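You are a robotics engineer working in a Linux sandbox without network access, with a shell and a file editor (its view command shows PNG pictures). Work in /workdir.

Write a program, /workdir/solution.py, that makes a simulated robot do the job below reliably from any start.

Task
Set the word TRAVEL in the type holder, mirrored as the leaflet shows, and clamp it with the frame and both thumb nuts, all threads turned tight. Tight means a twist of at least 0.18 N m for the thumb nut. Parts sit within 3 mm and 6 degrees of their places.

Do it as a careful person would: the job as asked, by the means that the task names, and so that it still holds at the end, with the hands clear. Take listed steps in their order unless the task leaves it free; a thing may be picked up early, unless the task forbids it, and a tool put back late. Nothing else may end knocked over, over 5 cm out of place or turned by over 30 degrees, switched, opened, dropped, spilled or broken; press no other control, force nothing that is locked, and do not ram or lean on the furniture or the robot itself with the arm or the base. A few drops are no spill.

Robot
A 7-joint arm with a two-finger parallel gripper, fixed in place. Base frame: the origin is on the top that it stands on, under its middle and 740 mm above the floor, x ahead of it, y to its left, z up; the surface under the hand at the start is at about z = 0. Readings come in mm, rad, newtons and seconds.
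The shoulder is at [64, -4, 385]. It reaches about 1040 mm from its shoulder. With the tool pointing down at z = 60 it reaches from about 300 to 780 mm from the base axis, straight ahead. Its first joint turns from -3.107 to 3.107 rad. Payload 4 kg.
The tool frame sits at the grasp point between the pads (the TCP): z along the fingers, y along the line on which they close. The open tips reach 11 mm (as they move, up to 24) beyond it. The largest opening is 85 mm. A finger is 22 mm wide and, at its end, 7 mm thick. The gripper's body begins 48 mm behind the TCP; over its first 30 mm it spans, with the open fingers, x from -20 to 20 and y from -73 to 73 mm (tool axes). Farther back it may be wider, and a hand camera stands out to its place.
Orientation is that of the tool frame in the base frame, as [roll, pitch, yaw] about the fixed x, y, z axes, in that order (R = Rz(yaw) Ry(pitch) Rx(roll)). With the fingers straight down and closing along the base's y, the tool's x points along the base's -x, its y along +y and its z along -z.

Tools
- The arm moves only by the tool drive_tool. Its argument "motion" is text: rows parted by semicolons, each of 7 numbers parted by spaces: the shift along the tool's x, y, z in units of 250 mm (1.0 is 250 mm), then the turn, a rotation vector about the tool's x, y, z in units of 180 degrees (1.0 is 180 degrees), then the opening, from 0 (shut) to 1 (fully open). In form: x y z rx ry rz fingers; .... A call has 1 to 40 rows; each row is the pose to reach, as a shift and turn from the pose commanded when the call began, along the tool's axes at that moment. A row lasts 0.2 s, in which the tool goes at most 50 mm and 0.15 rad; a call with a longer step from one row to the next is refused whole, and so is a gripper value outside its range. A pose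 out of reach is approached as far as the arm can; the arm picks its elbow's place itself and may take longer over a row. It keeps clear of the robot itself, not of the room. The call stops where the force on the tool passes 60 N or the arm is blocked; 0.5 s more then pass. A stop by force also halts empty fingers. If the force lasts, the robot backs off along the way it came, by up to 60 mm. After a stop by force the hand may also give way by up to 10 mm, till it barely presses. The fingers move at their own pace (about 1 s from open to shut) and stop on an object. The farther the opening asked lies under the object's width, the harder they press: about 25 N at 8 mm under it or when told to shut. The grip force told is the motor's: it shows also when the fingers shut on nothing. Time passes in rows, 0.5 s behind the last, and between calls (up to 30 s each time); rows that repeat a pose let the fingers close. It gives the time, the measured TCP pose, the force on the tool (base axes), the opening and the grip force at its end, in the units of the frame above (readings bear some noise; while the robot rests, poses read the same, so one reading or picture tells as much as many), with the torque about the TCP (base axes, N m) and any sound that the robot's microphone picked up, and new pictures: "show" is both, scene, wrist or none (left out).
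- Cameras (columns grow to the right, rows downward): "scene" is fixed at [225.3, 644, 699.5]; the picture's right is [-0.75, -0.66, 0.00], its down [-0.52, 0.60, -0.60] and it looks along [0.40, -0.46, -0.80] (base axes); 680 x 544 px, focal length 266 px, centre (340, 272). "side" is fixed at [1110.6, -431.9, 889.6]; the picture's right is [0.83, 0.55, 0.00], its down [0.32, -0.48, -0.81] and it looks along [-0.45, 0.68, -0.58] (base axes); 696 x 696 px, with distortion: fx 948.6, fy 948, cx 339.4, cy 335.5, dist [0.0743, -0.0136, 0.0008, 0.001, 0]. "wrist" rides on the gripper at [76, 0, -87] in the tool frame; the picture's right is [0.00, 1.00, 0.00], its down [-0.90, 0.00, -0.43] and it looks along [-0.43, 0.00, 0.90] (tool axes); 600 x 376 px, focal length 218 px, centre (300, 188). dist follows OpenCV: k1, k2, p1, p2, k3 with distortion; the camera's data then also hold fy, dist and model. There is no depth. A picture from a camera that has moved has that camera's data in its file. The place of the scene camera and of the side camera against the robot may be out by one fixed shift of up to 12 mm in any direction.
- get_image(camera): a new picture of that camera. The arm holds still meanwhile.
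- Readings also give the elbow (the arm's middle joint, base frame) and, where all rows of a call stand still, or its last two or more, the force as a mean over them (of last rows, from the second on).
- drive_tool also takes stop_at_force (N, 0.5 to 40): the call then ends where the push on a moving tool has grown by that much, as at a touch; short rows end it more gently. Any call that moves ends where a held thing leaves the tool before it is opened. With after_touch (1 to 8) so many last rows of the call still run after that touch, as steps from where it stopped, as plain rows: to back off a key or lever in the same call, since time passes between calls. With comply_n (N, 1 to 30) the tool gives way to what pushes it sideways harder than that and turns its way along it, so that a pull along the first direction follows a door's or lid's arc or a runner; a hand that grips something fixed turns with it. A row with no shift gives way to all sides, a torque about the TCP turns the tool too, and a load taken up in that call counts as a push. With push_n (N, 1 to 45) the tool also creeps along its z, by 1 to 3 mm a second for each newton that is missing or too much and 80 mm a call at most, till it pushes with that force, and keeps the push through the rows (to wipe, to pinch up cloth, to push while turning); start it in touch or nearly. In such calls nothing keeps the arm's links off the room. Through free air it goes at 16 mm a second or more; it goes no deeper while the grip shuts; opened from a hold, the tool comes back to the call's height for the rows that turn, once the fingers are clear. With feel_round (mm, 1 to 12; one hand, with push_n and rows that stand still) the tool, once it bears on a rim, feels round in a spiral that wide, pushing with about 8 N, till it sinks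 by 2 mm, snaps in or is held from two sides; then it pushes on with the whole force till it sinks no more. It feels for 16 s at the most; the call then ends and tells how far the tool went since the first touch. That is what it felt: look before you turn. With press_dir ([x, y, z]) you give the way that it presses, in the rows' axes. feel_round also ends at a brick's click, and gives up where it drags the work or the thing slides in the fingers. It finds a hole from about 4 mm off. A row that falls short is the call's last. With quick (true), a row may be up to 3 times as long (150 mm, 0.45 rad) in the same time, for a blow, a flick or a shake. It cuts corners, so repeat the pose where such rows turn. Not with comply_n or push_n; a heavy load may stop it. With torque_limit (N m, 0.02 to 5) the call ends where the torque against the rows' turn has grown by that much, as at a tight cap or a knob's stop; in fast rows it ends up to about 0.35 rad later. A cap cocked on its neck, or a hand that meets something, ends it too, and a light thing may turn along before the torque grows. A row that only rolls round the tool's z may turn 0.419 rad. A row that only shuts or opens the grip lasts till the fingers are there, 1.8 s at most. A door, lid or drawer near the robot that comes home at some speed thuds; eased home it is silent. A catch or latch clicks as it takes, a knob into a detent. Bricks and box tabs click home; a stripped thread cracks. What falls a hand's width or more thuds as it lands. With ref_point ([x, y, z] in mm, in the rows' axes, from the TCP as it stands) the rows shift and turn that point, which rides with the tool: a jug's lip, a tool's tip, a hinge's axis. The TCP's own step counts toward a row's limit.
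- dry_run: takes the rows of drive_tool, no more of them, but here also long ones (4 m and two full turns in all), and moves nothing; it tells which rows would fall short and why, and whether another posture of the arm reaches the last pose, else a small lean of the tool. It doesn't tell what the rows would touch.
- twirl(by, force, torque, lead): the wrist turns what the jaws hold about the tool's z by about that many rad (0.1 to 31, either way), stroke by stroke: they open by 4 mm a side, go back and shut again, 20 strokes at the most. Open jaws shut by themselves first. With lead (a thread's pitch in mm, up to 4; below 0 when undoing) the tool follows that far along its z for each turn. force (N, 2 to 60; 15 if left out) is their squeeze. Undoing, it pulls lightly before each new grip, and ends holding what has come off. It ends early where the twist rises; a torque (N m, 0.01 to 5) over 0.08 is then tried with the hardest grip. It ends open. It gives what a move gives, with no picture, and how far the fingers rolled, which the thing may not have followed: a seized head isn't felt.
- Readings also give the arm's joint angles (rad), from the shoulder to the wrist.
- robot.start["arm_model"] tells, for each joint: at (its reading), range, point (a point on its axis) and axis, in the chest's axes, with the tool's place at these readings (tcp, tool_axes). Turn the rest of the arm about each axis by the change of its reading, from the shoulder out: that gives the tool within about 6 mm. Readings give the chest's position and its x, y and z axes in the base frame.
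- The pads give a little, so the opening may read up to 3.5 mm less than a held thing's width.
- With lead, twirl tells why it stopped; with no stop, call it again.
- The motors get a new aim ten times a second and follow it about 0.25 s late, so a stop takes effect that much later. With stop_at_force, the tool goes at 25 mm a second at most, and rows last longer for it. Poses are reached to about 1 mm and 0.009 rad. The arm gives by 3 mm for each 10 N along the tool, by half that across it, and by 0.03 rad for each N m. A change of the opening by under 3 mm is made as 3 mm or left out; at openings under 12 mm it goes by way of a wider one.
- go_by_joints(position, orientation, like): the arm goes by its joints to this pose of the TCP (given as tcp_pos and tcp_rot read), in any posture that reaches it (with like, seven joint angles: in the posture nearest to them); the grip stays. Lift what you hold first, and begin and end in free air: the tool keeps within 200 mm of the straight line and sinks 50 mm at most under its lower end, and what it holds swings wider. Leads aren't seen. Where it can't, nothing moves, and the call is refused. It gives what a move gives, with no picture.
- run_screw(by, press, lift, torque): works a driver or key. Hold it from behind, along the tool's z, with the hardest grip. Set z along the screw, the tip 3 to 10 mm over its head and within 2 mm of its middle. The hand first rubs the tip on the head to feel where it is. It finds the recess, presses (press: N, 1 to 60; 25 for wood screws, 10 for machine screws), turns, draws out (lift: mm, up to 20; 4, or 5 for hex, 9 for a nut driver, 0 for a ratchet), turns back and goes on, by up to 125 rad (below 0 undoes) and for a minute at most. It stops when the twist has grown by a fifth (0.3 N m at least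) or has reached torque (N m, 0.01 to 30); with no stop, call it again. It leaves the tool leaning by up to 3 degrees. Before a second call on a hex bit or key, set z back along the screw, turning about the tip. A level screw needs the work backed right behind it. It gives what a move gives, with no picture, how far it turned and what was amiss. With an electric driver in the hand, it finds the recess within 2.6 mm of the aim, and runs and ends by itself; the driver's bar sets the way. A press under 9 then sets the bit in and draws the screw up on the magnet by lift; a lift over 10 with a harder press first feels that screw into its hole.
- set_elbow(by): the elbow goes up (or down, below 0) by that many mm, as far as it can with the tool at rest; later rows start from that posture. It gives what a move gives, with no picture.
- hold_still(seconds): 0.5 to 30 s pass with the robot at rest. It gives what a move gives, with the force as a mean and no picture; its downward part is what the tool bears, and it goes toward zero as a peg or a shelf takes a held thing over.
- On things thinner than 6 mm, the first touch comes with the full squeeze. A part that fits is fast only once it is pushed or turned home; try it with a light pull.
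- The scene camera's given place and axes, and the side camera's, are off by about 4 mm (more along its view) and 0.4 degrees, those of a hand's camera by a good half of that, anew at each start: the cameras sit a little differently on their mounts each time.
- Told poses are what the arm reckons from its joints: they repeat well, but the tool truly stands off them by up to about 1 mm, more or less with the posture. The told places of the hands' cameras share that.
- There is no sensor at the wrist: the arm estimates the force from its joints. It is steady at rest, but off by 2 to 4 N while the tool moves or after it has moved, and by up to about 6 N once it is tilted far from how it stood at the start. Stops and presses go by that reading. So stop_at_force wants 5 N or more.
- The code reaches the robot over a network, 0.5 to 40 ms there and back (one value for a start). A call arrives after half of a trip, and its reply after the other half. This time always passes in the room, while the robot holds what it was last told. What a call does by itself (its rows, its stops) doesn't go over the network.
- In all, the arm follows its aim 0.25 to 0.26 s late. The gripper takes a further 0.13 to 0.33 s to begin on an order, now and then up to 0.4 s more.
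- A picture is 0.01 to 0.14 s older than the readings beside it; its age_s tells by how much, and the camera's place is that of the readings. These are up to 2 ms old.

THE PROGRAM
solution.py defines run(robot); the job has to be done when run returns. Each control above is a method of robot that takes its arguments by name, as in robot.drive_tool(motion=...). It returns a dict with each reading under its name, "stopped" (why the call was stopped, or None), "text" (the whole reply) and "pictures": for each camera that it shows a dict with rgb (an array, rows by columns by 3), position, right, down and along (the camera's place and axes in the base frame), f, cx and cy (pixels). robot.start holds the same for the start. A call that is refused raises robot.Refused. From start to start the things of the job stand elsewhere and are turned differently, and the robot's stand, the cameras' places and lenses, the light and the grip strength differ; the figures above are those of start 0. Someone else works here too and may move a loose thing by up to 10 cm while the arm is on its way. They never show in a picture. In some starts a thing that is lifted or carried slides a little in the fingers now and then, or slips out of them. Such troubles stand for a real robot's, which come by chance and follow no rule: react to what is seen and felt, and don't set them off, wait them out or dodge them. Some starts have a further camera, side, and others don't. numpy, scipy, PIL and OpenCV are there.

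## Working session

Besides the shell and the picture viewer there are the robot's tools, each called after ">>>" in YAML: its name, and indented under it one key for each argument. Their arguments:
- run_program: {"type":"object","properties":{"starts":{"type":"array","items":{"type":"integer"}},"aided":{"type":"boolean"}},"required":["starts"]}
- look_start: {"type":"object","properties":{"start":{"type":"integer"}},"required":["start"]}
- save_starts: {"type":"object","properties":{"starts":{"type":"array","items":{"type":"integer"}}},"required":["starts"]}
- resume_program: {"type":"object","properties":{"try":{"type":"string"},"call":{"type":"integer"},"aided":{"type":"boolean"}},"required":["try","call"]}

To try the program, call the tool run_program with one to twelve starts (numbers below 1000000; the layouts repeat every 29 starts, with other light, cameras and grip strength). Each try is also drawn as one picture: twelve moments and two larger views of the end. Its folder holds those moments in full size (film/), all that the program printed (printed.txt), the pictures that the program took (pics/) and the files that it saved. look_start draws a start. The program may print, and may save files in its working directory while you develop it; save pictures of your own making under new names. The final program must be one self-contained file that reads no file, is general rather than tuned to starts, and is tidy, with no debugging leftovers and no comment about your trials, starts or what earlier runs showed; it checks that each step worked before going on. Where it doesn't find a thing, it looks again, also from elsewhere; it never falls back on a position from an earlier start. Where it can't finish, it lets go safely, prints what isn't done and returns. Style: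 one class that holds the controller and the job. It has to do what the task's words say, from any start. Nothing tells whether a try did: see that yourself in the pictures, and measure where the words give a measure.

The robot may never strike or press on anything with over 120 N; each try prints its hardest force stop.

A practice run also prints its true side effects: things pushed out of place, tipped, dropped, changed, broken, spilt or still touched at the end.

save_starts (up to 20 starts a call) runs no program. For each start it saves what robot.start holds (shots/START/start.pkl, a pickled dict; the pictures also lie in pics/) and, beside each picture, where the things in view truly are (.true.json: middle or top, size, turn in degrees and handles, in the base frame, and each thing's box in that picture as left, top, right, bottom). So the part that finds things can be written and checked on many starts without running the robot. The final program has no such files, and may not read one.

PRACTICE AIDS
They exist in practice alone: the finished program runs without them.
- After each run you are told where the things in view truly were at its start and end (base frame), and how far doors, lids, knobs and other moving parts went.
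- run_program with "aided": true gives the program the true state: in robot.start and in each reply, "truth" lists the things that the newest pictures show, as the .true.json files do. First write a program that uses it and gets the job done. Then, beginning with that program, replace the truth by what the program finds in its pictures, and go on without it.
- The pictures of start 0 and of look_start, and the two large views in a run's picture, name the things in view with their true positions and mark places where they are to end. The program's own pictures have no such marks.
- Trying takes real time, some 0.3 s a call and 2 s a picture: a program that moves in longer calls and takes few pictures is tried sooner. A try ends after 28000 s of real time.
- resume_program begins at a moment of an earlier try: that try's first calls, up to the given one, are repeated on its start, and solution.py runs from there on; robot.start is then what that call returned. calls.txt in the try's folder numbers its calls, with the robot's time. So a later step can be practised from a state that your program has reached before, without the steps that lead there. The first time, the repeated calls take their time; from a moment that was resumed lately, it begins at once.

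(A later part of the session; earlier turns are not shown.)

```bash
cd /workdir && cat dev/p7_job.py
```

```text
# ---------------------------------------------------------------- the job

NUT_TORQUE, NUT_PITCH = 0.35, 1.0
MOST_TRIES, MISS_COST = 8, 12
ALL_CLEAR = 60.0  # a height above everything on the table but the leaflet

# In the holder's axes. What stands beyond the work area isn't looked at, so a fence keeps the hand off it.
WORK_AREA = box((-540, 440), (-260, 340), 99)
INNER_AREA = box((-540, 250), (-150, 340), 999)
FENCE = np.vstack([outline(*[rectangle((-600, 560), (-420, 480), z) for z in spread(10, 110, 25)], step=25)[:, :3],
                   grid([-680], spread(-420, 480, 25), spread(110, 280, 25))])
STRETCHES = ([(x, (-190, 20), 290, 150) for x in (200, 20, -170, -360)]
             + [(-350, (0, 220), 330, 60), (-60, (-20, 140), 330, 150), (200, (-20, 140), 330, 100)])


class Typesetter:
    """The controller and the job. A step that goes wrong raises RuntimeError and is tried afresh."""

    def __init__(self, robot):
        self.robot = robot
        self.reply = robot.start
        self.aim = self.tool
        self.opening = min(self.reply["gripper_width"], WIDE_OPEN)
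        self.open_view = make_view(robot.start["pictures"]["wrist"], self.tool, WIDE_OPEN)
        self.mount = np.zeros(6)
        self.holder = self.leaflet = self.wood = None
        self.loose, self.held = [], None
        self.row, self.frame, self.nuts, self.tight = [], None, {}, set()
        self.missed = []
        self.surveys = 0

    # ------------------------------------------------------------ moving

    @property
    def tool(self):
        pose = shift(*self.reply["tcp_pos"])
        pose[:3, :3] = Rotation.from_euler("xyz", self.reply["tcp_rot"]).as_matrix()
        return pose

    @property
    def stance(self):
        return stance_of(self.aim)

    @property
    def joints(self):
        return np.degrees(self.reply["joint angles"])

    @property
    def height(self):
        """Of the lowest point of the hand and what it holds."""
        return lowest(self.aim, self.held.width if self.held else self.opening, self.held)

    def lost_hold(self):
        return self.held is not None and self.reply["gripper_width"] < self.held.width - 5

    def take_reply(self, reply, aim, touch_wanted=False):
        """Note how a move toward the aim ended. Returns whether it was stopped."""
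        self.reply, stopped = reply, reply["stopped"]
        self.aim = self.tool if stopped or np.linalg.norm((self.tool - aim)[:3, 3]) > 10 else aim
        if self.lost_hold():
            raise RuntimeError(f"the {self.held.kind} has left the fingers")
        if stopped and not touch_wanted:
            raise RuntimeError(f"a move ended early ({stopped})")
        return bool(stopped)

    def drive(self, poses, **options):
        """One row for each of the tool's poses. Returns whether a touch ended the call."""
        rows = [[*step[:3, 3] / 250, *rotation_of(step) / 180, self.opening / WIDE_OPEN]
                for step in inverse(self.aim) @ poses]
        motion = "; ".join(" ".join(f"{value:.5f}" for value in row) for row in rows)
        return self.take_reply(self.robot.drive_tool(motion=motion, **options), poses[-1], bool(options))

    def swing(self, pose, joints):
        """Go to the pose by the joints, which end near these angles; if that is refused, the same way by rows."""
        angles = Rotation.from_matrix(pose[:3, :3]).as_euler("xyz")
        try:
            self.take_reply(self.robot.go_by_joints(position=pose[:3, 3].tolist(), orientation=angles.tolist(),
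                                                    like=np.radians(joints).tolist()), pose)
        except self.robot.Refused:
            self.follow(sweep(self.joints, joints))
        if np.linalg.norm((self.tool - pose)[:3, 3]) > 20:
            raise RuntimeError("the arm fell short of its aim")

    def follow(self, poses, **options):
        """Pass through the tool's poses, a few at a call. Returns whether a touch ended the way."""
        calls = [poses[first:first + 24] for first in range(0, len(poses), 24)]
        return any(self.drive(rows + rows[-1:], **options) for rows in calls)

    def move(self, goal):
        """Go straight to a stance nearby, through free air."""
        for limit in (1.2, 1.2, 4.0):
            self.follow(straight(self.stance, goal, 15 if self.held else 25))
            if abs(change(stance_of(self.tool), goal)).max() < limit:
                error = inverse(self.aim) @ self.tool
                self.aim = self.aim @ nudge(0.3 * np.r_[error[:3, 3], rotation_of(error)])
                return
            self.aim = self.tool
        raise RuntimeError("the arm fell short of its aim")

    def rise(self, height):
        if height > 0:
            self.move(raised(self.stance, height))

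    def rise_to(self, height):
        """Lift the hand's lowest point to that height, or as near to it as the arm reaches."""
        lifts = np.arange(height - self.height, 0, -10)
        self.rise(next((lift for lift in lifts if reachable(raised(self.stance, lift), 0)), 0))

    def feel(self, way, force=6.0, step=1.5):
        """Creep along the way (x, y, z) till something is touched. Returns how much of the way is left."""
        goal = self.stance + [*way, 0, 0]
        self.follow(straight(self.stance, goal, step), stop_at_force=force)
        return (goal[:3] - self.tool[:3, 3]) @ way / np.linalg.norm(way)

    def lower_to(self, z, **options):
        return self.feel([0, 0, min(z - self.stance[2], -0.1)], **options)

    def fingers(self, opening):
        if abs(opening - self.opening) > 0.5:
            self.opening = opening
            self.drive([self.aim] * 3)
        return self.reply["gripper_width"]

    def ready_fingers(self, opening):
        """Bring the empty fingers to this opening above all things, since their tips reach farther as they close."""
        self.rise_to(ALL_CLEAR + finger_tip(opening) - finger_tip(self.opening))
        self.fingers(opening)

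    def obstacles(self, without=None):
        """Points all over the known things."""
        parts = [*self.loose, *self.row, *self.nuts.values(), self.frame]
        things = [(self.holder, HOLDER.cloud), (self.holder, FENCE), (self.leaflet, LEAFLET.cloud)]
        things += [(part.pose, shape_of(part.kind).cloud) for part in parts if part and part is not without]
        return np.vstack([ROBOT] + [apply(pose, cloud) for pose, cloud in things if pose is not None])

    def outlying(self, places):
        """How far these places lie outside the inner part of the work area, toward the table's edges."""
        return box_distance(apply(inverse(self.holder), places), [INNER_AREA]).clip(0)

    def route(self, goal):
        """A way to the goal, or None. A held part is kept well over the table, if that can be done."""
        ends = np.array([self.stance[:3], goal[:3]])

        def over_table(place):
            leeway = self.outlying(ends) - 0.3 * np.linalg.norm((ends - place)[:, :2], axis=1)
            return self.outlying([place])[0] < 10 + max(0, *leeway)

        plan = partial(plan_route, self.stance, self.joints, goal, self.held.width if self.held else self.opening,
                       self.obstacles(), self.held, 300 if self.leaflet is None else 35)
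        return self.held and plan(over_table) or plan()

    def travel(self, goal, route=None):
        """Go to the stance, over and around the things on the table."""
        route = route or self.route(goal)
        if route is None:
            raise RuntimeError("there is no free way for the hand")
        way, end = route
        passes = [joints for a, b in zip([self.joints, *way], way) if abs(b - a).max() > 0.3
                  for joints in between(a, b, [45] * 6 + [360])]
        for joints in passes[:-1]:
            self.swing(tool_at(joints), joints)
        self.swing(tool_pose(end), way[-1])
        if abs(change(stance_of(self.tool), goal)).max() > 2:
            self.move(goal)

    # ------------------------------------------------------------ taking pictures

    def picture(self):
        picture = self.robot.get_image(camera="wrist")["pictures"]["wrist"]
        view = make_view(picture, self.tool, self.reply["gripper_width"])
        view.camera = view.told @ nudge(self.mount)
        view.stuff = None if self.wood is None else brass_and_dark(view, self.wood)
        return view

    def view_from(self, eyes, points):
        """A picture that shows the points, from the cheapest of the eyes (cost, place) that can be reached."""
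        seat = inverse(self.open_view.tool) @ self.open_view.told
        free = self.open_view.free.astype(np.float32)
        cloud, here = self.obstacles(), self.stance
        if self.leaflet is not None:
            eyes = [eye for eye in eyes if not behind_leaflet(self.leaflet, eye[1], [points.mean(0)])[0]]
        turns = grid(here[3] + np.arange(-180, 180, 15), [here[4], 0, -10, 10, -20, 20, 30, 40])
        twists = wrap(turns[:, 0] - heading(points.mean(0) - SHOULDER))
        turn_costs = 0.02 * abs(twists - self.joints[6]) + 0.05 * abs(turns[:, 1] - here[4]) + 0.15 * abs(turns[:, 1])
        blocked = 0
        for index in np.argsort(np.add.outer([cost for cost, _ in eyes], turn_costs), axis=None):
            eye, (yaw, lean) = eyes[index // len(turns)][1], turns[index % len(turns)]
            stance = np.r_[eye - apply(tool_pose([0, 0, 0, yaw, lean]), seat[:3, 3]), yaw, lean]
            tool = tool_pose(stance)
            if (sample(free, project(self.open_view, points, tool @ seat)).min() < 0.99 or not reachable(stance, 8)
                    or lowest(tool, WIDE_OPEN) < 50 or clearance(tool, WIDE_OPEN, cloud) < 15
                    or clearance(tool, self.opening, cloud) < 8):
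                continue
            route = self.route(stance)
            if route:
                self.travel(stance, route)
                self.fingers(WIDE_OPEN)
                return self.picture()
            blocked += 1
            if blocked > 3:
                break
        return None

    def view_near(self, eye, points, leeway=(0, 45, 90, 150)):
        """A picture of the points from the eye, or from as near to it as can be."""
        eyes = [(0.08 * size + 0.12 * rise, eye + offset + [0, 0, rise])
                for size in leeway for offset in ring(size, 0, 8 if size else 1) for rise in (0, 40, 100)]
        return self.view_from(eyes, points)

    def stereo(self, points, height):
        """Two pictures of the points: from that high above them, and from a little aside."""
        middle = points.mean(0)
        first = self.view_near(middle + [(25, 0, -25)[self.surveys % 3], 0, height], points)
        if first:
            places = first.camera[:3, 3] + ring(0.4 * height, 0, 12)
            eyes = [(0.03 * np.linalg.norm((place - middle)[:2]) + 0.1 * rise, place + [0, 0, rise])
                    for place in places for rise in (0, 40)]
            second = self.view_from(eyes, points)
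            if second:
                return [first, second]
        raise RuntimeError("the camera can't get a look at a part")

    def overlook(self, stretches, aside=0.0):
        """Pictures from above of stretches of the table, each as x, two ys, height and half width."""
        views = [self.view_near(apply(self.holder, [x + aside, np.mean(ys), height]),
                                apply(self.holder, grid([x - width, x + width], ys, [0])))
                 for x, ys, height, width in stretches]
        return [view for view in views if view]

    # ------------------------------------------------------------ finding the holder

    def locate_holder(self):
        """Sweep the table from above till the holder shows."""
        self.rise(360 - self.stance[2])
        self.fingers(WIDE_OPEN)
        here = heading(wrist_of(self.stance))
        for out, bearing in product((500, 380), sorted(range(-80, 81, 40), key=lambda bearing: abs(bearing - here))):
            self.travel(np.r_[(SHOULDER + apply(turn(z=bearing), [out, 0, 0]))[:2], 360, bearing, 12])
            pose, score = find_holder(self.picture())
            if score > 0.65:
                self.holder = pose
                return
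        raise RuntimeError("the type holder is nowhere to be seen")

    def locate_leaflet(self):
        """The leaflet is the one tall thing near the holder: the hand stays high till it is found."""
        views = []
        for x in (0, -220, 120, -100):
            views += self.overlook([(x, (-20, 190), 450, 45)])
            pose, score = find_leaflet(views, self.holder) if len(views) > 1 else (None, 0.0)
            if score > 0.15:
                self.leaflet = fit_edges(views, pose, LEAFLET, (4, 3, 2))[0]
                return views
        raise RuntimeError("the leaflet is nowhere to be seen")

    def calibrate(self, high_views):
        """Measure the holder and the camera's seat on the hand together, from all sides."""
        views = []
        for x, twist, z in ((-90, -120, 115), (90, -45, 115), (-40, 0, 200), (-90, 45, 115), (60, 120, 115)):
            middle = apply(self.holder, [x, 0, z])
            yaw = heading(middle - SHOULDER) + twist
            stance = np.r_[middle - apply(turn(z=yaw), [20, 0, 0]), yaw, 0]
            if reachable(stance, 4) and clearance(tool_pose(stance), WIDE_OPEN, self.obstacles()) > 15:
                self.travel(stance)
                views.append(self.picture())
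        for start in [self.holder] + [pose for pose, score in map(find_holder, views[2:3]) if score]:
            for view in views:
                view.camera = view.told
            holder, mount, share = fit_edges(views, start, HOLDER, (12, 8, 4, 2, 2, 2), mount=np.zeros(6))
            if len(views) >= 3 and share > 0.45:
                break
        else:
            raise RuntimeError("the holder's edges don't fit")
        self.holder, self.mount = holder, mount
        for view in high_views:
            view.camera = view.told @ nudge(mount)
        self.leaflet = fit_edges(high_views, self.leaflet, LEAFLET, (4, 3, 2))[0]
        table = apply(holder, grid(spread(-350, 200, 10), spread(-150, 100, 10), [0]))
        colours = [sample(view.colour, project(view, table[in_sight(view, table)])) for view in views + high_views]
        self.wood = np.median(np.vstack(colours), 0)

    def prepare(self):
        self.locate_holder()
        self.calibrate(self.locate_leaflet())

    # ------------------------------------------------------------ finding the parts

    def surface(self, points):
        """The height of the table, or of the holder and the frame on it, at these points."""
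        local = apply(inverse(self.holder), points)[:, :2]
        boxes = HOLDER.boxes + ([corners + [0, 0, BAR_TOP] for corners in FRAME.boxes] if self.frame else [])
        return np.max([high[2] * ((local >= low[:2]) & (local <= high[:2])).all(1) for low, high in boxes], 0)

    def levels_at(self, place):
        """The heights on which a thing near this place may rest."""
< truncated lines 298-542 >
...] - 80, -350, 0)
        for x in (nearest, -350, -120, 60):
            views = [view for aside in (-50, 50) for view in self.overlook([(x, (-190, 20), 300, 150)], aside)]
            plain = map_table(views, [plain_wood(view, self.wood) for view in views], points, self.leaflet)
            bare = np.pad((np.nan_to_num(plain) > 0.6).reshape(len(xs), -1), 1).astype(np.uint8)
            yield points, 3 * cv2.distanceTransform(bare, cv2.DIST_L2, 5)[1:-1, 1:-1].ravel()

    def shift_part(self, part, seat):
        """Set the part down, upright if it can be, where the hand can take it from straight above."""
        def handy(moved):
            """Whether the next grip on the part will bring it on: a quarter turn, or the way to its seat."""
            if upright(moved):
                return part.kind == "sort" or self.setting_plan(moved, seat, cloud)
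            stances = [(stance_of(moved.pose @ grip), width) for grip, width in turning[:8]]
            return moved.turned or any(strain(there) < 110 and self.access(there, width + 6, cloud)
                                       for there, width in stances)

        cloud, grips, ways = self.obstacles(part), [], carrying_grips(part, self.levels_at(centre_of(part))[-1])
        turning = [(inverse(part.pose) @ tool_pose(stance), width) for _, stance, width, angle in ways if angle]
        for cost, stance, width, angle in sorted(ways, key=lambda way: way[0] + MISS_COST * self.misses(way[1])):
            access = self.access(stance, max(width, span_of(part, stance)), cloud) if len(grips) < 40 else None
            if access:
                grips.append((cost + access[1], stance, width, access[0], angle))
        if not grips:
            raise RuntimeError(f"the hand can't get at the {part.kind}")
        grips.sort(key=lambda grip: grip[0])
        for points, room in self.bare_places(part):
            tree = cKDTree(points[:, :2])
            out = np.linalg.norm(points[:, :2] - SHOULDER[:2], axis=1)
            places = points[(room > 32) & (out > 380) & (out < 660)][::23]
            costs = np.linalg.norm(places - centre_of(part), axis=1) + 30 * self.outlying(places)
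            places = places[np.argsort(costs)][:120]
            for (_, stance, width, opening, angle), place in product(grips[:12], places):
                moved = SimpleNamespace(kind=part.kind, grip=inverse(tool_pose(stance)) @ part.pose, turned=angle)
                for yaw in stance[3] + np.array(sorted(range(-180, 180, 15), key=abs)):
                    goal = np.array([0, 0, 0, yaw, stance[4] + angle], float)
                    body = apply(tool_pose(goal) @ moved.grip, shape_of(part.kind).cloud)
                    goal[:3] = place - [*body.mean(0)[:2], body[:, 2].min()]
                    moved.pose = tool_pose(goal) @ moved.grip
                    if (reachable(goal, 10) and reachable(raised(goal, 45), 10)
                            and room[tree.query((body[::7] + goal[:3])[:, :2])[1]].min() > 14
                            and clearance(tool_pose(goal), opening, cloud, moved) > 15 and handy(moved)):
                        self.pick(part, stance, width, opening)
                        return self.set_down(goal)
        raise RuntimeError(f"there is no bare place for the {part.kind}")

    def setting_plan(self, part, seat, cloud):
        """The best stance, width and opening for taking the part so that it can be put on the seat, or None."""
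        plans = []
        for cost, stance, width in setting_grips(part):
            there = stance_of(seat @ inverse(part.pose) @ tool_pose(stance))
            access = self.access(stance, width, cloud) if part.kind == "nut" or reachable(there, 4) else None
            if access and self.misses(stance) < 3:
                cost += access[1] + (0 if part.kind == "nut" else strain(there) / 80)
                plans.append((cost, stance, width, access[0]))
        return min(plans, key=lambda plan: plan[0])[1:] if plans else None

    def fetch(self, kind, seat):
        """Take a part of this kind so that the hand can put it on the seat."""
        for _ in range(MOST_TRIES):
            part = self.find(kind)
            plan = part.kind == kind and part.pose[2, 2] > 0.999 and self.setting_plan(part, seat, self.obstacles(part))
            if plan:
                return self.pick(part, *plan)
            self.shift_part(part, seat)
        raise RuntimeError(f"the {kind} can't be taken from above")

    def measure_held(self, resting_at=None):
        """See where the part sits between the fingers.

        A small part's slide along the line of sight doesn't show, unless the part rests at a known height.
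        """
        part, view = self.held, self.picture()
        view.free[3:-60, 3:-3] = True
        pose = view.tool @ part.grip
        if resting_at is not None:
            pose[2, 3] = resting_at
        if part.kind in GLYPHS:
            pose, score = max((fit_glyph([view], pose @ shift(x), part.kind, (0, 1)) for x in (0, -3, 3, -6, 6)),
                              key=lambda fit: fit[1])
        else:
            free = (0, 1, 2, 4) if part.kind == "frame" else (0, 1)
            pose, _, score = fit_edges([view], pose, shape_of(part.kind), (10, 6, 4, 3, 2, 2), free)
        if score < 0.5:
            raise RuntimeError(f"the {part.kind} sits badly in the fingers")
        grip = inverse(view.tool) @ pose
        slide = (grip - part.grip)[:3, 3] * [1, 0, 1]
        if part.kind != "frame" and resting_at is None:
            sight = (inverse(view.tool) @ view.camera - grip)[:3, 3] * [1, 0, 1]
            slide -= sight * (slide @ sight) / (sight @ sight)
        grip[:3, 3] = part.grip[:3, 3] + slide
        part.grip = grip

    def stance_for(self, pose):
        """The stance that brings the held part to this pose."""
        return stance_of(pose @ inverse(self.held.grip))

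    def held_in_holder(self):
        return apply(inverse(self.holder), (self.tool @ self.held.grip)[:3, 3])

    # ------------------------------------------------------------ the steps

    def close_up(self):
        """Slide the held sort along the slot till it bears on the row."""
        for _ in range(2):
            way = seat_x(len(self.row)) + 6 - self.held_in_holder()[0]
            if self.feel(self.holder[:3, 0] * max(way, 1), force=5, step=0.6) < 8.5:
                break

    def set_sort(self):
        letter = WORD[len(self.row)]
        x = apply(inverse(self.holder), self.row[-1].pose[:3, 3])[0] - 16 if self.row else seat_x(0)
        entry = self.holder @ shift(x - 5.5, 0, SLOT_TOP)
        self.fetch(letter, entry)
        self.travel(self.stance_for(entry @ shift(z=18)))
        for aside in (0, 1.2, -1.2, 2.2, -2.2):
            self.measure_held()
            above = self.stance_for(entry @ shift(0, aside, 18))
            self.move(above)
            if letter == WORD[-1]:
                # The last gap is barely wider than the sort: find it from the top of the slot's end wall.
                self.lower_to(above[2] - 23)
                self.rise(2)
                self.close_up()
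            self.lower_to(SLOT_TOP + 1.5 + finger_tip(20), force=7)
            if self.held_in_holder()[2] < SLOT_TOP - 3.5:
                if letter != WORD[-1]:
                    self.close_up()
                self.row.append(self.release())
                return
            self.rise(above[2] - self.stance[2])
        raise RuntimeError(f"the {letter} doesn't go into the slot")

    def lay_frame(self):
        seat = self.holder @ shift(z=BAR_TOP)
        self.fetch("frame", seat)
        seat = min((seat, seat @ turn(z=180)), key=lambda pose: strain(self.stance_for(pose)))
        self.travel(self.stance_for(seat @ shift(z=36)))
        for offset in [(0, 0, 0), *ring(1.2, 0, 4), *ring(2.4, 0, 6)]:
            self.measure_held()
            home = self.stance_for(seat @ shift(*offset))
            self.move(raised(home, 18))
            if self.lower_to(home[2] - 3, force=8) < 5.5:
                self.frame = self.release()
                return
            self.rise(home[2] + 18 - self.stance[2])
        raise RuntimeError("the frame doesn't go down over the studs")

    def start_nut(self, side):
        """Set a nut on the stud and turn it on till it holds against a light pull."""
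        stud = self.holder @ shift(side * STUD_X, 0, STUD_TOP)
        outward = heading(stud[:3, 3] - SHOULDER)

        def over_stud(twist, height):
            stance = np.array([0, 0, 0, outward + twist, 0.0])
            stance[:3] = stud[:3, 3] + [0, 0, height] - apply(tool_pose(stance), self.held.grip[:3, 3])
            return stance

        self.fetch("nut", stud)
        self.travel(over_stud(140, 20))
        self.measure_held()
        for tries in range(6):
            self.move(over_stud(140, 7))
            self.feel([0, 0, -15], force=5, step=1)
            self.measure_held(resting_at=STUD_TOP - 0.3)
            if apart(self.tool @ self.held.grip, stud) < 1.6 + 0.3 * tries:
                self.follow([tool_pose(over_stud(140 - angle, -1.5 - NUT_PITCH * angle / 360))
                             for angle in range(7, 281, 7)])
                if self.feel([0, 0, 9], force=9, step=0.7) > 4:
                    self.nuts[side] = self.release()
                    return
                self.rise(20)
                self.travel(over_stud(140, 20))
            else:
                self.rise(4)
        raise RuntimeError("the nut's thread doesn't catch")

    def twirl_nut(self, side, way, torque):
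        """One spell of strokes on the nut, down (way 1) or up (-1), begun with the arm unwound."""
        place = apply(self.holder, [side * STUD_X, 0, NUT_SEAT + 6 + finger_tip(26)])
        stance = np.r_[place, heading(place - SHOULDER), 0]
        self.ready_fingers(38)
        self.travel(raised(stance, 25))
        if self.lower_to(stance[2], force=8, step=3) > 2.5:
            raise RuntimeError("the fingers can't get down around the nut")
        self.reply = self.robot.twirl(by=25 * way, force=15, torque=torque, lead=NUT_PITCH * way)
        self.aim, self.opening = self.tool, self.reply["gripper_width"]
        if "hold nothing" in self.reply["text"]:
            del self.nuts[side]
            raise RuntimeError("the nut isn't on its stud")
        return self.reply

    def run_nut_down(self, side):
        """One spell of strokes. Returns how firmly the nut held against them, from 0 to 2."""
        reply = self.twirl_nut(side, 1, NUT_TORQUE)
        self.fingers(max(self.opening, 38))
        self.rise(30)
        if "rose to the torque" in reply["text"] or "turns too hard" in reply["text"]:
            return 2
        # On a seated nut the fingers may slip before the torque is reached; the strokes then stay short.
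        return int(not reply["stopped"] and reply["fingers rolled"] < 2 * reply["strokes"])

    def tighten_nut(self, side):
        """Run the nut down and twist it tight, then try it again."""
        firmness = 0
        for _ in range(8):
            held = self.run_nut_down(side)
            firmness = firmness + held if held else 0
            if firmness >= 3:
                return self.tight.add(side)
        raise RuntimeError("the nut doesn't come tight")

    def remove_nut(self, side):
        """Run the nut off its stud again and put it back on the table."""
        self.tight.discard(side)
        if self.twirl_nut(side, -1, 3 * NUT_TORQUE)["gripper_width"] > 29:
            raise RuntimeError("the nut hasn't come off yet")
        self.held, self.opening = self.nuts.pop(side), 0
        self.held.grip = inverse(self.tool) @ self.holder @ shift(side * STUD_X, 0, STUD_TOP + 2)
        self.rise(45)
        self.set_down(self.held.taken)

    def remove_frame(self):
        frame, self.frame = self.frame, None
        self.loose.append(frame)
        self.shift_part(frame, self.holder @ shift(z=BAR_TOP))

    def recover(self):
        """After a mishap: note where a lost part may lie, put a held one back, and lift the hand."""
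        if self.lost_hold():
            part, self.held = self.held, None
            part.pose = self.tool @ part.grip
            place = centre_of(part)
            part.pose = level(*place[:2], 0, heading(part.pose[:3, 0]))
            body = apply(part.pose, shape_of(part.kind).cloud)
            part.pose[2, 3] = (self.surface(body) - body[:, 2]).max()
            self.loose.append(part if part.kind == "frame" else self.lump_at(place))
        if self.held:
            self.rise(20)
            self.set_down(self.held.taken)
        self.rise_to(80)

    def withdraw(self):
        """Let go of what may still be held, on whatever is below, and take the hand clear."""
        if self.held and not self.lost_hold():
            self.feel([0, 0, -self.height - 5])
            self.release()
        self.held = None
        self.rise_to(150)

    def undone(self):
        """What is still to do, in order: each as its name and its step."""
        steps = [("find the holder", self.prepare)] if self.wood is None else []
        if not self.frame:
            steps += [("take a nut off again", partial(self.remove_nut, side)) for side in self.nuts]
        elif len(self.row) < len(WORD):
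            steps.append(("take the frame off again", self.remove_frame))
        steps += [(f"set the {letter}", self.set_sort) for letter in WORD[len(self.row):]]
        if not self.frame:
            steps.append(("lay the frame on", self.lay_frame))
        for side, name in ((1, "first"), (-1, "second")):
            if side not in self.nuts:
                steps.append((f"start the {name} nut", partial(self.start_nut, side)))
            if side not in self.tight:
                steps.append((f"tighten the {name} nut", partial(self.tighten_nut, side)))
        return steps

    def attempt(self, name, step):
        try:
            step()
        except (RuntimeError, ValueError, self.robot.Refused) as trouble:
            print(f"Trouble with the step '{name}': {trouble}.")
            return False
        return True

    def work(self):
        tries = Counter()
        while self.undone():
            name, step = self.undone()[0]
            tries[name] += 1
            if tries[name] > MOST_TRIES:
                break
            worked = self.attempt(name, step) or any(self.attempt("recover", self.recover) for _ in range(3))
            if self.held and not worked:
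                break
            # The row can't be judged while the frame may lie askew on it.
            if step != self.prepare and (self.frame or step != self.lay_frame):
                self.attempt("check the holder", self.check_holder)
        self.attempt("withdraw", self.withdraw)
        left = [name for name, _ in self.undone()]
        print(f"Not done: {', '.join(left)}." if left else "The word is set and clamped.")


def run(robot):
    Typesetter(robot).work()
```

>>> run_program:
  starts: [203,204,205,206,207,208,209,210,211,212]
  aided: false

```text
start 203: the program ran to its end; ended at 1722 s after 423 calls; force stops 0; side effects: none; picture: runs/035_start203/film.png
truly, at the start (base frame, mm): letter t sort middle [399.0, 274.0, 18.0], turned 42.0 degrees; letter r sort middle [326.0, 181.0, 12.0], turned -38.0 degrees; letter a sort middle [417.0, 318.0, 18.0], turned 148.0 degrees; letter v sort middle [620.0, 317.0, 12.0], turned 46.0 degrees; letter e sort middle [494.0, 155.0, 12.0], turned -124.0 degrees; letter l sort middle [609.0, 396.0, 12.0], turned -117.0 degrees; clamp frame middle [570.0, 569.0, 13.0], turned -89.0 degrees; thumb nut middle [581.0, 745.0, 7.0], turned 125.0 degrees; thumb nut middle [537.0, 384.0, 7.0], turned -149.0 degrees; letter f sort middle [452.0, 309.0, 18.0], turned 90.0 degrees; type board middle [480.0, 285.0, 5.0], turned 90.0 degrees; knobbed cover middle [335.0, 85.0, 9.0], turned -90.0 degrees; letter k sort middle [564.0, 309.0, 18.0], turned 90.0 degrees; stud box middle [255.0, 85.0, 10.0], turned -90.0 degrees; long divider middle [275.0, -5.0, 19.0], turned 0.0 degrees; cross divider middle [275.0, -45.0, 19.0], turned 0.0 degrees
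truly, at the end (base frame, mm): letter t sort middle [455.0, 541.0, 42.0], turned 90.0 degrees; letter r sort middle [455.0, 525.0, 42.0], turned 90.0 degrees; letter a sort middle [455.0, 509.0, 42.0], turned 90.0 degrees; letter v sort middle [455.0, 493.0, 42.0], turned 90.0 degrees; letter e sort middle [455.0, 477.0, 42.0], turned 90.0 degrees; letter l sort middle [455.0, 460.0, 42.0], turned 91.0 degrees; clamp frame middle [455.0, 501.0, 37.0], turned -90.0 degrees; thumb nut middle [455.0, 595.0, 36.0], turned -40.0 degrees; thumb nut middle [455.0, 405.0, 36.0], turned -52.0 degrees; leaflet middle [201.0, 493.0, 133.0], turned 93.0 degrees; letter f sort middle [452.0, 309.0, 18.0], turned 90.0 degrees; type board middle [480.0, 285.0, 5.0], turned 90.0 degrees; letter k sort middle [564.0, 309.0, 18.0], turned 90.0 degrees; knobbed cover middle [335.0, 85.0, 9.0], turned -90.0 degrees; stud box middle [255.0, 85.0, 10.0], turned -90.0 degrees; cufflink pad middle [175.0, 85.0, 13.0], turned -90.0 degrees
Trouble with the step 'tighten the second nut': the nut doesn't come tight.
The word is set and clamped.
cpu 32 t 1722 calls 423 pics 90 arm 154

start 204: the program ran to its end; ended at 1152 s after 436 calls; force stops 0; side effects: none; picture: runs/035_start204/film.png
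truly, at the start (base frame, mm): letter t sort middle [382.0, -415.0, 12.0], turned -76.0 degrees; letter r sort middle [445.0, -47.0, 12.0], turned 71.0 degrees; letter a sort middle [291.0, -244.0, 12.0], turned 40.0 degrees; letter v sort middle [586.0, -205.0, 12.0], turned -123.0 degrees; letter e sort middle [466.0, -397.0, 8.0], turned 76.0 degrees; letter l sort middle [638.0, -247.0, 12.0], turned -114.0 degrees; clamp frame middle [702.0, -104.0, 13.0], turned 46.0 degrees; thumb nut middle [560.0, -246.0, 7.0], turned 75.0 degrees; thumb nut middle [525.0, 9.0, 7.0], turned 114.0 degrees; knobbed cover middle [191.0, -283.0, 9.0], turned -135.0 degrees; long divider middle [85.0, -304.0, 19.0], turned -45.0 degrees; cross divider middle [57.0, -332.0, 19.0], turned -45.0 degrees; cross divider middle [28.0, -361.0, 19.0], turned -45.0 degrees; divider rest middle [42.0, -346.0, 7.0], turned -135.0 degrees; stud box middle [134.0, -226.0, 10.0], turned -135.0 degrees; type board middle [435.0, -244.0, 5.0], turned 45.0 degrees
truly, at the end (base frame, mm): letter t sort middle [598.0, -45.0, 42.0], turned 45.0 degrees; letter r sort middle [587.0, -57.0, 42.0], turned 45.0 degrees; letter a sort middle [576.0, -68.0, 42.0], turned 45.0 degrees; letter v sort middle [564.0, -79.0, 42.0], turned 45.0 degrees; letter e sort middle [553.0, -91.0, 42.0], turned 45.0 degrees; letter l sort middle [541.0, -103.0, 42.0], turned 45.0 degrees; clamp frame middle [570.0, -73.0, 37.0], turned 45.0 degrees; thumb nut middle [636.0, -7.0, 36.0], turned -125.0 degrees; thumb nut middle [502.0, -141.0, 36.0], turned 173.0 degrees; leaflet middle [354.0, 53.0, 133.0], turned 47.0 degrees; letter f sort middle [432.0, -207.0, 18.0], turned 45.0 degrees; type board middle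 [435.0, -244.0, 5.0], turned 45.0 degrees; letter k sort middle [511.0, -286.0, 18.0], turned 45.0 degrees
The word is set and clamped.
cpu 53 t 1152 calls 436 pics 111 arm 143

start 205: the program ran to its end; ended at 1132 s after 375 calls; force stops 0; side effects: none; picture: runs/035_start205/film.png
truly, at the start (base frame, mm): letter t sort middle [402.0, -257.0, 12.0], turned 51.0 degrees; letter r sort middle [514.0, -9.0, 12.0], turned 83.0 degrees; letter a sort middle [567.0, -310.0, 12.0], turned 43.0 degrees; letter v sort middle [621.0, -189.0, 12.0], turned -51.0 degrees; letter e sort middle [493.0, -389.0, 12.0], turned 99.0 degrees; letter l sort middle [465.0, -342.0, 12.0], turned -154.0 degrees; clamp frame middle [718.0, -96.0, 13.0], turned 74.0 degrees; thumb nut middle [689.0, 188.0, 7.0], turned -151.0 degrees; thumb nut middle [605.0, 70.0, 7.0], turned 82.0 degrees; letter f sort middle [467.0, -172.0, 18.0], turned 45.0 degrees; type board middle [470.0, -209.0, 5.0], turned 45.0 degrees; letter k sort middle [547.0, -251.0, 18.0], turned 45.0 degrees; knobbed cover middle [226.0, -247.0, 9.0], turned -135.0 degrees; stud box middle [170.0, -191.0, 10.0], turned -135.0 degrees; leaflet middle [369.0, 76.0, 133.0], turned 37.0 degrees; long divider middle [120.0, -269.0, 19.0], turned -45.0 degrees
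truly, at the end (base frame, mm): letter t sort middle [633.0, -10.0, 42.0], turned 45.0 degrees; letter r sort middle [622.0, -21.0, 42.0], turned 45.0 degrees; letter a sort middle [611.0, -33.0, 42.0], turned 45.0 degrees; letter v sort middle [599.0, -44.0, 42.0], turned 45.0 degrees; letter e sort middle [588.0, -55.0, 42.0], turned 45.0 degrees; letter l sort middle [577.0, -67.0, 42.0], turned 45.0 degrees; clamp frame middle [605.0, -39.0, 37.0], turned -135.0 degrees; thumb nut middle [537.0, -106.0, 36.0], turned -57.0 degrees; thumb nut middle [672.0, 28.0, 36.0], turned -151.0 degrees; leaflet middle [369.0, 76.0, 133.0], turned 37.0 degrees; letter f sort middle [467.0, -172.0, 18.0], turned 45.0 degrees; type board middle [470.0, -209.0, 5.0], turned 45.0 degrees; letter k sort middle [547.0, -251.0, 18.0], turned 45.0 degrees
The word is set and clamped.
cpu 33 t 1132 calls 375 pics 96 arm 139

start 206: the program ran to its end; ended at 1072 s after 393 calls; force stops 0; side effects: none; picture: runs/035_start206/film.png
truly, at the start (base frame, mm): letter t sort middle [342.0, 388.0, 12.0], turned 162.0 degrees; letter r sort middle [416.0, 267.0, 18.0], turned 82.0 degrees; letter a sort middle [576.0, 277.0, 18.0], turned 14.0 degrees; letter v sort middle [401.0, 173.0, 12.0], turned 33.0 degrees; letter e sort middle [613.0, 424.0, 12.0], turned 14.0 degrees; letter l sort middle [531.0, 176.0, 12.0], turned -125.0 degrees; clamp frame middle [555.0, 584.0, 13.0], turned -70.0 degrees; thumb nut middle [644.0, 562.0, 7.0], turned 52.0 degrees; thumb nut middle [351.0, 432.0, 7.0], turned -111.0 degrees; long divider middle [275.0, -5.0, 19.0], turned 0.0 degrees; cross divider middle [275.0, -45.0, 19.0], turned 0.0 degrees; knobbed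 cover middle [335.0, 85.0, 9.0], turned -90.0 degrees; cross divider middle [275.0, -85.0, 19.0], turned 0.0 degrees; divider rest middle [275.0, -65.0, 7.0], turned -90.0 degrees; cross divider middle [275.0, -125.0, 19.0], turned 0.0 degrees; stud box middle [255.0, 85.0, 10.0], turned -90.0 degrees
truly, at the end (base frame, mm): letter t sort middle [455.0, 541.0, 42.0], turned 90.0 degrees; letter r sort middle [455.0, 525.0, 42.0], turned 90.0 degrees; letter a sort middle [455.0, 509.0, 42.0], turned 90.0 degrees; letter v sort middle [455.0, 493.0, 42.0], turned 90.0 degrees; letter e sort middle [455.0, 477.0, 42.0], turned 90.0 degrees; letter l sort middle [455.0, 460.0, 42.0], turned 91.0 degrees; clamp frame middle [456.0, 500.0, 37.0], turned -90.0 degrees; thumb nut middle [455.0, 405.0, 36.0], turned 153.0 degrees; thumb nut middle [455.0, 595.0, 36.0], turned 16.0 degrees; letter f sort middle [447.0, 315.0, 18.0], turned 92.0 degrees; leaflet middle [189.0, 425.0, 133.0], turned 94.0 degrees; letter k sort middle [558.0, 318.0, 18.0], turned 92.0 degrees; type board middle [475.0, 291.0, 5.0], turned 92.0 degrees
Trouble with the step 'set the V': the V has left the fingers.
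The word is set and clamped.
cpu 29 t 1072 calls 393 pics 88 arm 152

start 207: the program ran to its end; ended at 1096 s after 393 calls; force stops 0; side effects: none; picture: runs/035_start207/film.png
truly, at the start (base frame, mm): letter t sort middle [564.0, -221.0, 12.0], turned 60.0 degrees; letter r sort middle [494.0, -405.0, 12.0], turned -53.0 degrees; letter a sort middle [426.0, -284.0, 18.0], turned 97.0 degrees; letter v sort middle [650.0, -211.0, 12.0], turned -103.0 degrees; letter e sort middle [413.0, -379.0, 12.0], turned 51.0 degrees; letter l sort middle [275.0, -179.0, 12.0], turned 135.0 degrees; clamp frame middle [744.0, -100.0, 13.0], turned 36.0 degrees; thumb nut middle [775.0, 103.0, 7.0], turned -153.0 degrees; thumb nut middle [570.0, 60.0, 7.0], turned -131.0 degrees; letter f sort middle [432.0, -207.0, 18.0], turned 45.0 degrees; letter k sort middle [511.0, -286.0, 18.0], turned 45.0 degrees; type board middle [435.0, -244.0, 5.0], turned 45.0 degrees; leaflet middle [379.0, 114.0, 133.0], turned 34.0 degrees
truly, at the end (base frame, mm): letter t sort middle [598.0, -46.0, 42.0], turned 45.0 degrees; letter r sort middle [587.0, -57.0, 42.0], turned 45.0 degrees; letter a sort middle [575.0, -68.0, 42.0], turned 45.0 degrees; letter v sort middle [564.0, -80.0, 42.0], turned 45.0 degrees; letter e sort middle [553.0, -91.0, 42.0], turned 45.0 degrees; letter l sort middle [541.0, -102.0, 42.0], turned 45.0 degrees; clamp frame middle [570.0, -73.0, 37.0], turned -135.0 degrees; thumb nut middle [502.0, -141.0, 36.0], turned -68.0 degrees; thumb nut middle [636.0, -7.0, 36.0], turned -3.0 degrees; leaflet middle [379.0, 114.0, 133.0], turned 34.0 degrees; letter f sort middle [432.0, -207.0, 18.0], turned 45.0 degrees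; type board middle [435.0, -244.0, 5.0], turned 45.0 degrees; letter k sort middle [511.0, -286.0, 18.0], turned 45.0 degrees
Trouble with the step 'set the R': the fingers didn't get hold of the R.
The word is set and clamped.
cpu 36 t 1096 calls 393 pics 99 arm 125

start 208: the program ran to its end; ended at 1116 s after 412 calls; force stops 0; side effects: none; picture: runs/035_start208/film.png
truly, at the start (base frame, mm): letter t sort middle [215.0, 450.0, 18.0], turned -30.0 degrees; letter r sort middle [203.0, 239.0, 12.0], turned -109.0 degrees; letter a sort middle [395.0, 431.0, 12.0], turned -161.0 degrees; letter v sort middle [275.0, 566.0, 12.0], turned 113.0 degrees; letter e sort middle [65.0, 480.0, 12.0], turned 104.0 degrees; letter l sort middle [444.0, 380.0, 12.0], turned -53.0 degrees; clamp frame middle [542.0, 519.0, 13.0], turned 14.0 degrees; thumb nut middle [664.0, 617.0, 7.0], turned -36.0 degrees; thumb nut middle [372.0, 603.0, 7.0], turned 166.0 degrees; letter k sort middle [334.0, 315.0, 18.0], turned 45.0 degrees
truly, at the end (base frame, mm): letter t sort middle [421.0, 556.0, 42.0], turned 45.0 degrees; letter r sort middle [410.0, 544.0, 42.0], turned 45.0 degrees; letter a sort middle [399.0, 533.0, 42.0], turned 45.0 degrees; letter v sort middle [388.0, 522.0, 42.0], turned 45.0 degrees; letter e sort middle [376.0, 510.0, 42.0], turned 45.0 degrees; letter l sort middle [365.0, 499.0, 42.0], turned 45.0 degrees; clamp frame middle [393.0, 528.0, 37.0], turned -135.0 degrees; thumb nut middle [325.0, 460.0, 36.0], turned 99.0 degrees; thumb nut middle [460.0, 594.0, 36.0], turned -57.0 degrees; letter k sort middle [334.0, 315.0, 18.0], turned 45.0 degrees; letter f sort middle [255.0, 394.0, 18.0], turned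 45.0 degrees; type board middle [258.0, 357.0, 5.0], turned 45.0 degrees; leaflet middle [200.0, 703.0, 133.0], turned 39.0 degrees
The word is set and clamped.
cpu 29 t 1116 calls 411 pics 93 arm 203

start 209: the program ran to its end; ended at 1114 s after 398 calls; force stops 0; side effects: none; picture: runs/035_start209/film.png
truly, at the start (base frame, mm): letter t sort middle [398.0, -204.0, 12.0], turned -40.0 degrees; letter r sort middle [352.0, -115.0, 12.0], turned -66.0 degrees; letter a sort middle [652.0, -151.0, 12.0], turned -21.0 degrees; letter v sort middle [535.0, 39.0, 12.0], turned 54.0 degrees; letter e sort middle [674.0, -214.0, 12.0], turned -36.0 degrees; letter l sort middle [318.0, -45.0, 12.0], turned -61.0 degrees; clamp frame middle [759.0, -53.0, 13.0], turned 25.0 degrees; thumb nut middle [736.0, 207.0, 7.0], turned 84.0 degrees; thumb nut middle [826.0, 173.0, 7.0], turned -58.0 degrees; leaflet middle [450.0, 174.0, 133.0], turned 50.0 degrees
truly, at the end (base frame, mm): letter t sort middle [669.0, 25.0, 42.0], turned 45.0 degrees; letter r sort middle [657.0, 14.0, 42.0], turned 45.0 degrees; letter a sort middle [646.0, 3.0, 42.0], turned 45.0 degrees; letter v sort middle [635.0, -9.0, 42.0], turned 45.0 degrees; letter e sort middle [623.0, -20.0, 42.0], turned 45.0 degrees; letter l sort middle [612.0, -32.0, 42.0], turned 45.0 degrees; clamp frame middle [641.0, -4.0, 37.0], turned 45.0 degrees; thumb nut middle [707.0, 64.0, 36.0], turned -158.0 degrees; thumb nut middle [573.0, -71.0, 36.0], turned 4.0 degrees; leaflet middle [450.0, 174.0, 133.0], turned 50.0 degrees; letter f sort middle [503.0, -136.0, 18.0], turned 45.0 degrees; type board middle [506.0, -173.0, 5.0], turned 45.0 degrees; letter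 k sort middle [582.0, -216.0, 18.0], turned 45.0 degrees
The word is set and clamped.
cpu 32 t 1114 calls 398 pics 90 arm 146

start 210: the program ran to its end; ended at 1112 s after 410 calls; force stops 0; side effects: none; picture: runs/035_start210/film.png
truly, at the start (base frame, mm): letter t sort middle [316.0, 379.0, 12.0], turned -19.0 degrees; letter r sort middle [523.0, 82.0, 12.0], turned 136.0 degrees; letter a sort middle [573.0, 174.0, 18.0], turned -16.0 degrees; letter v sort middle [488.0, 159.0, 18.0], turned -89.0 degrees; letter e sort middle [382.0, 265.0, 12.0], turned -39.0 degrees; letter l sort middle [598.0, 68.0, 12.0], turned 43.0 degrees; clamp frame middle [627.0, 231.0, 13.0], turned 89.0 degrees; thumb nut middle [582.0, 401.0, 7.0], turned 116.0 degrees; thumb nut middle [537.0, 630.0, 7.0], turned 29.0 degrees; knobbed cover middle [335.0, -15.0, 9.0], turned -90.0 degrees; long divider middle [275.0, -105.0, 19.0], turned 0.0 degrees; cross divider middle [275.0, -145.0, 19.0], turned 0.0 degrees; type board middle [480.0, 185.0, 5.0], turned 90.0 degrees; letter k sort middle [564.0, 209.0, 18.0], turned 90.0 degrees; cross divider middle [275.0, -185.0, 19.0], turned 0.0 degrees; divider rest middle [275.0, -165.0, 7.0], turned -90.0 degrees
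truly, at the end (base frame, mm): letter t sort middle [455.0, 440.0, 42.0], turned 90.0 degrees; letter r sort middle [455.0, 424.0, 42.0], turned 90.0 degrees; letter a sort middle [455.0, 408.0, 42.0], turned 90.0 degrees; letter v sort middle [455.0, 392.0, 42.0], turned 90.0 degrees; letter e sort middle [455.0, 376.0, 42.0], turned 90.0 degrees; letter l sort middle [455.0, 360.0, 42.0], turned 90.0 degrees; clamp frame middle [456.0, 401.0, 37.0], turned 90.0 degrees; thumb nut middle [455.0, 495.0, 36.0], turned -108.0 degrees; thumb nut middle [455.0, 305.0, 36.0], turned 128.0 degrees; leaflet middle [180.0, 395.0, 133.0], turned 94.0 degrees; letter f sort middle [452.0, 209.0, 18.0], turned 90.0 degrees; type board middle [480.0, 185.0, 5.0], turned 90.0 degrees; letter k sort middle [564.0, 211.0, 18.0], turned 92.0 degrees
Trouble with the step 'lay the frame on': the frame has left the fingers.
Trouble with the step 'lay the frame on': the fingers didn't get hold of the frame.
The word is set and clamped.
cpu 31 t 1112 calls 410 pics 96 arm 145

start 211: the program ran to its end; ended at 1162 s after 413 calls; force stops 0; side effects: none; picture: runs/035_start211/film.png
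truly, at the start (base frame, mm): letter t sort middle [744.0, -83.0, 12.0], turned -72.0 degrees; letter r sort middle [494.0, -250.0, 12.0], turned 163.0 degrees; letter a sort middle [522.0, -80.0, 18.0], turned 124.0 degrees; letter v sort middle [430.0, -130.0, 12.0], turned -57.0 degrees; letter e sort middle [568.0, 17.0, 12.0], turned 27.0 degrees; letter l sort middle [434.0, -232.0, 12.0], turned 55.0 degrees; clamp frame middle [875.0, 56.0, 13.0], turned -145.0 degrees; thumb nut middle [803.0, 158.0, 7.0], turned -151.0 degrees; thumb nut middle [666.0, 142.0, 7.0], turned -159.0 degrees; leaflet middle [470.0, 162.0, 133.0], turned 40.0 degrees
truly, at the end (base frame, mm): letter t sort middle [704.0, 61.0, 42.0], turned 45.0 degrees; letter r sort middle [693.0, 49.0, 42.0], turned 45.0 degrees; letter a sort middle [682.0, 38.0, 42.0], turned 45.0 degrees; letter v sort middle [670.0, 27.0, 42.0], turned 45.0 degrees; letter e sort middle [659.0, 15.0, 42.0], turned 45.0 degrees; letter l sort middle [647.0, 4.0, 42.0], turned 45.0 degrees; clamp frame middle [676.0, 32.0, 37.0], turned -135.0 degrees; thumb nut middle [608.0, -35.0, 36.0], turned 99.0 degrees; thumb nut middle [742.0, 99.0, 36.0], turned -8.0 degrees; letter k sort middle [630.0, -179.0, 18.0], turned 47.0 degrees; letter f sort middle [548.0, -102.0, 18.0], turned 47.0 degrees; type board middle [552.0, -139.0, 5.0], turned 47.0 degrees; leaflet middle [470.0, 162.0, 133.0], turned 40.0 degrees
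The word is set and clamped.
cpu 38 t 1162 calls 412 pics 101 arm 148

start 212: the program ran to its end; ended at 1362 s after 450 calls; force stops 0; side effects: none; picture: runs/035_start212/film.png
truly, at the start (base frame, mm): letter t sort middle [365.0, 304.0, 12.0], turned -88.0 degrees; letter r sort middle [548.0, 323.0, 12.0], turned -97.0 degrees; letter a sort middle [513.0, 399.0, 12.0], turned -9.0 degrees; letter v sort middle [609.0, 343.0, 12.0], turned -123.0 degrees; letter e sort middle [600.0, 29.0, 12.0], turned -173.0 degrees; letter l sort middle [436.0, 88.0, 12.0], turned 101.0 degrees; clamp frame middle [369.0, 555.0, 13.0], turned 86.0 degrees; thumb nut middle [529.0, 558.0, 7.0], turned 70.0 degrees; thumb nut middle [565.0, 426.0, 7.0], turned 66.0 degrees; leaflet middle [177.0, 379.0, 133.0], turned 94.0 degrees
truly, at the end (base frame, mm): letter t sort middle [455.0, 441.0, 42.0], turned 90.0 degrees; letter r sort middle [455.0, 425.0, 42.0], turned 90.0 degrees; letter a sort middle [455.0, 409.0, 42.0], turned 90.0 degrees; letter v sort middle [455.0, 393.0, 42.0], turned 90.0 degrees; letter e sort middle [455.0, 377.0, 42.0], turned 90.0 degrees; letter l sort middle [455.0, 361.0, 42.0], turned 90.0 degrees; clamp frame middle [455.0, 400.0, 37.0], turned 90.0 degrees; thumb nut middle [455.0, 305.0, 36.0], turned -39.0 degrees; thumb nut middle [455.0, 495.0, 36.0], turned -156.0 degrees; letter f sort middle [452.0, 209.0, 18.0], turned 90.0 degrees; type board middle [480.0, 185.0, 5.0], turned 90.0 degrees; leaflet middle [177.0, 379.0, 133.0], turned 94.0 degrees; letter k sort middle [564.0, 209.0, 18.0], turned 90.0 degrees; knobbed cover middle [335.0, -15.0, 9.0], turned -90.0 degrees
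Trouble with the step 'start the second nut': the nut has left the fingers.
The word is set and clamped.
cpu 45 t 1362 calls 450 pics 104 arm 147
```

```bash
cd /workdir && grep -n "twirl\|tighten_nut\|start_nut\|!!" runs/035_start203/log.txt | cut -c1-330
```

```text
169:start_nut [1] t=473 call=246 pic=68
203:tighten_nut [1] t=585 call=300 pic=78
206:      twirl [455.9, 594.7, 57.0] [  60.   79.   17.   31.  -18.   71. -155.] 38.4 15.359 6 | None | ['mean force: [0.23, -0.38, 0.55]', 'fingers rolled: 15.359', 'strokes: 6']
209:      twirl [455.6, 594.1, 57.2] [  60.   80.   16.   29.  -17.   73. -155.] 38.7 15.359 6 | None | ['mean force: [0.44, -2.17, 1.13]', 'fingers rolled: 15.359', 'strokes: 6']
212:      twirl [455.8, 595.1, 58.3] [  60.   80.   18.   28.  -18.   74. -155.] 39.0 12.217 7 | None | ['mean force: [-0.67, 1.03, -0.09]', 'fingers rolled: 12.217', 'strokes: 7']
215:      twirl [455.1, 593.7, 58.4] [56. 79. -3. 28.  3. 72. -6.] 39.0 5.934 5 | the twist at the wrist rose to the torque asked for | ['mean force: [-0.51, 0.55, 2.19]', 'fingers rolled: 5.934', 'strokes: 5', 'stopped: the twist at the wrist rose to the torque asked for']
218:start_nut [-1] t=877 call=326 pic=80
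239:tighten_nut [-1] t=931 call=354 pic=86
242:      twirl [455.6, 404.4, 56.8] [  66.   64.   39.   82.  -47.   51. -167.] 38.7 16.057 6 | None | ['mean force: [-1.31, -0.64, 0.46]', 'fingers rolled: 16.057', 'strokes: 6']
245:      twirl [455.7, 404.5, 58.2] [  66.   63.   39.   82.  -47.   51. -167.] 38.7 16.057 6 | None | ['mean force: [-1.69, 1.1, 0.26]', 'fingers rolled: 16.057', 'strokes: 6']
248:      twirl [455.2, 404.8, 59.1] [  67.   64.   39.   82.  -46.   51. -169.] 38.7 12.758 9 | None | ['mean force: [1.04, 2.63, 0.56]', 'fingers rolled: 12.758', 'strokes: 9']
251:      twirl [455.9, 403.9, 60.0] [  66.   63.   39.   82.  -46.   51. -166.] 39.7 12.933 6 | None | ['mean force: [-2.35, 0.84, 1.3]', 'fingers rolled: 12.933', 'strokes: 6']
254:      twirl [456.2, 405.8, 60.9] [  67.   64.   39.   81.  -46.   51. -166.] 39.7 16.057 6 | None | ['mean force: [0.33, -0.11, -0.47]', 'fingers rolled: 16.057', 'strokes: 6']
257:      twirl [456.0, 404.3, 60.0] [ 55.  59.  18.  81. -24.  44. -79.] 39.0 7.662 8 | it turns too hard, or the strokes slip, at about 0.33 N m | ['mean force: [0.99, 0.55, 0.98]', 'fingers rolled: 7.662', 'strokes: 8', 'stopped: it turns too hard, or the strokes slip, at about 0.33 N m']
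260:      twirl [455.8, 404.7, 60.1] [  66.   63.   39.   81.  -46.   51. -167.] 39.7 12.933 6 | None | ['mean force: [-0.09, 0.51, -1.74]', 'fingers rolled: 12.933', 'strokes: 6']
263:      twirl [456.6, 405.2, 59.3] [  66.   64.   39.   82.  -47.   51. -168.] 39.7 12.933 8 | None | ['mean force: [-0.06, 0.27, -0.61]', 'fingers rolled: 12.933', 'strokes: 8']
264:!! tighten_nut: the nut doesn't come tight
268:tighten_nut [-1] t=1594 call=407 pic=88
271:      twirl [455.5, 404.6, 58.9] [ 52.  59.  12.  81. -17.  42. -52.] 39.0 3.7 5 | the twist at the wrist rose to the torque asked for | ['mean force: [-0.54, 0.15, 0.67]', 'fingers rolled: 3.7', 'strokes: 5', 'stopped: the twist at the wrist rose to the torque asked for']
274:      twirl [455.8, 404.3, 59.7] [  66.   64.   39.   81.  -47.   52. -168.] 38.7 12.933 7 | None | ['mean force: [-1.42, 0.64, -0.02]', 'fingers rolled: 12.933', 'strokes: 7']
```

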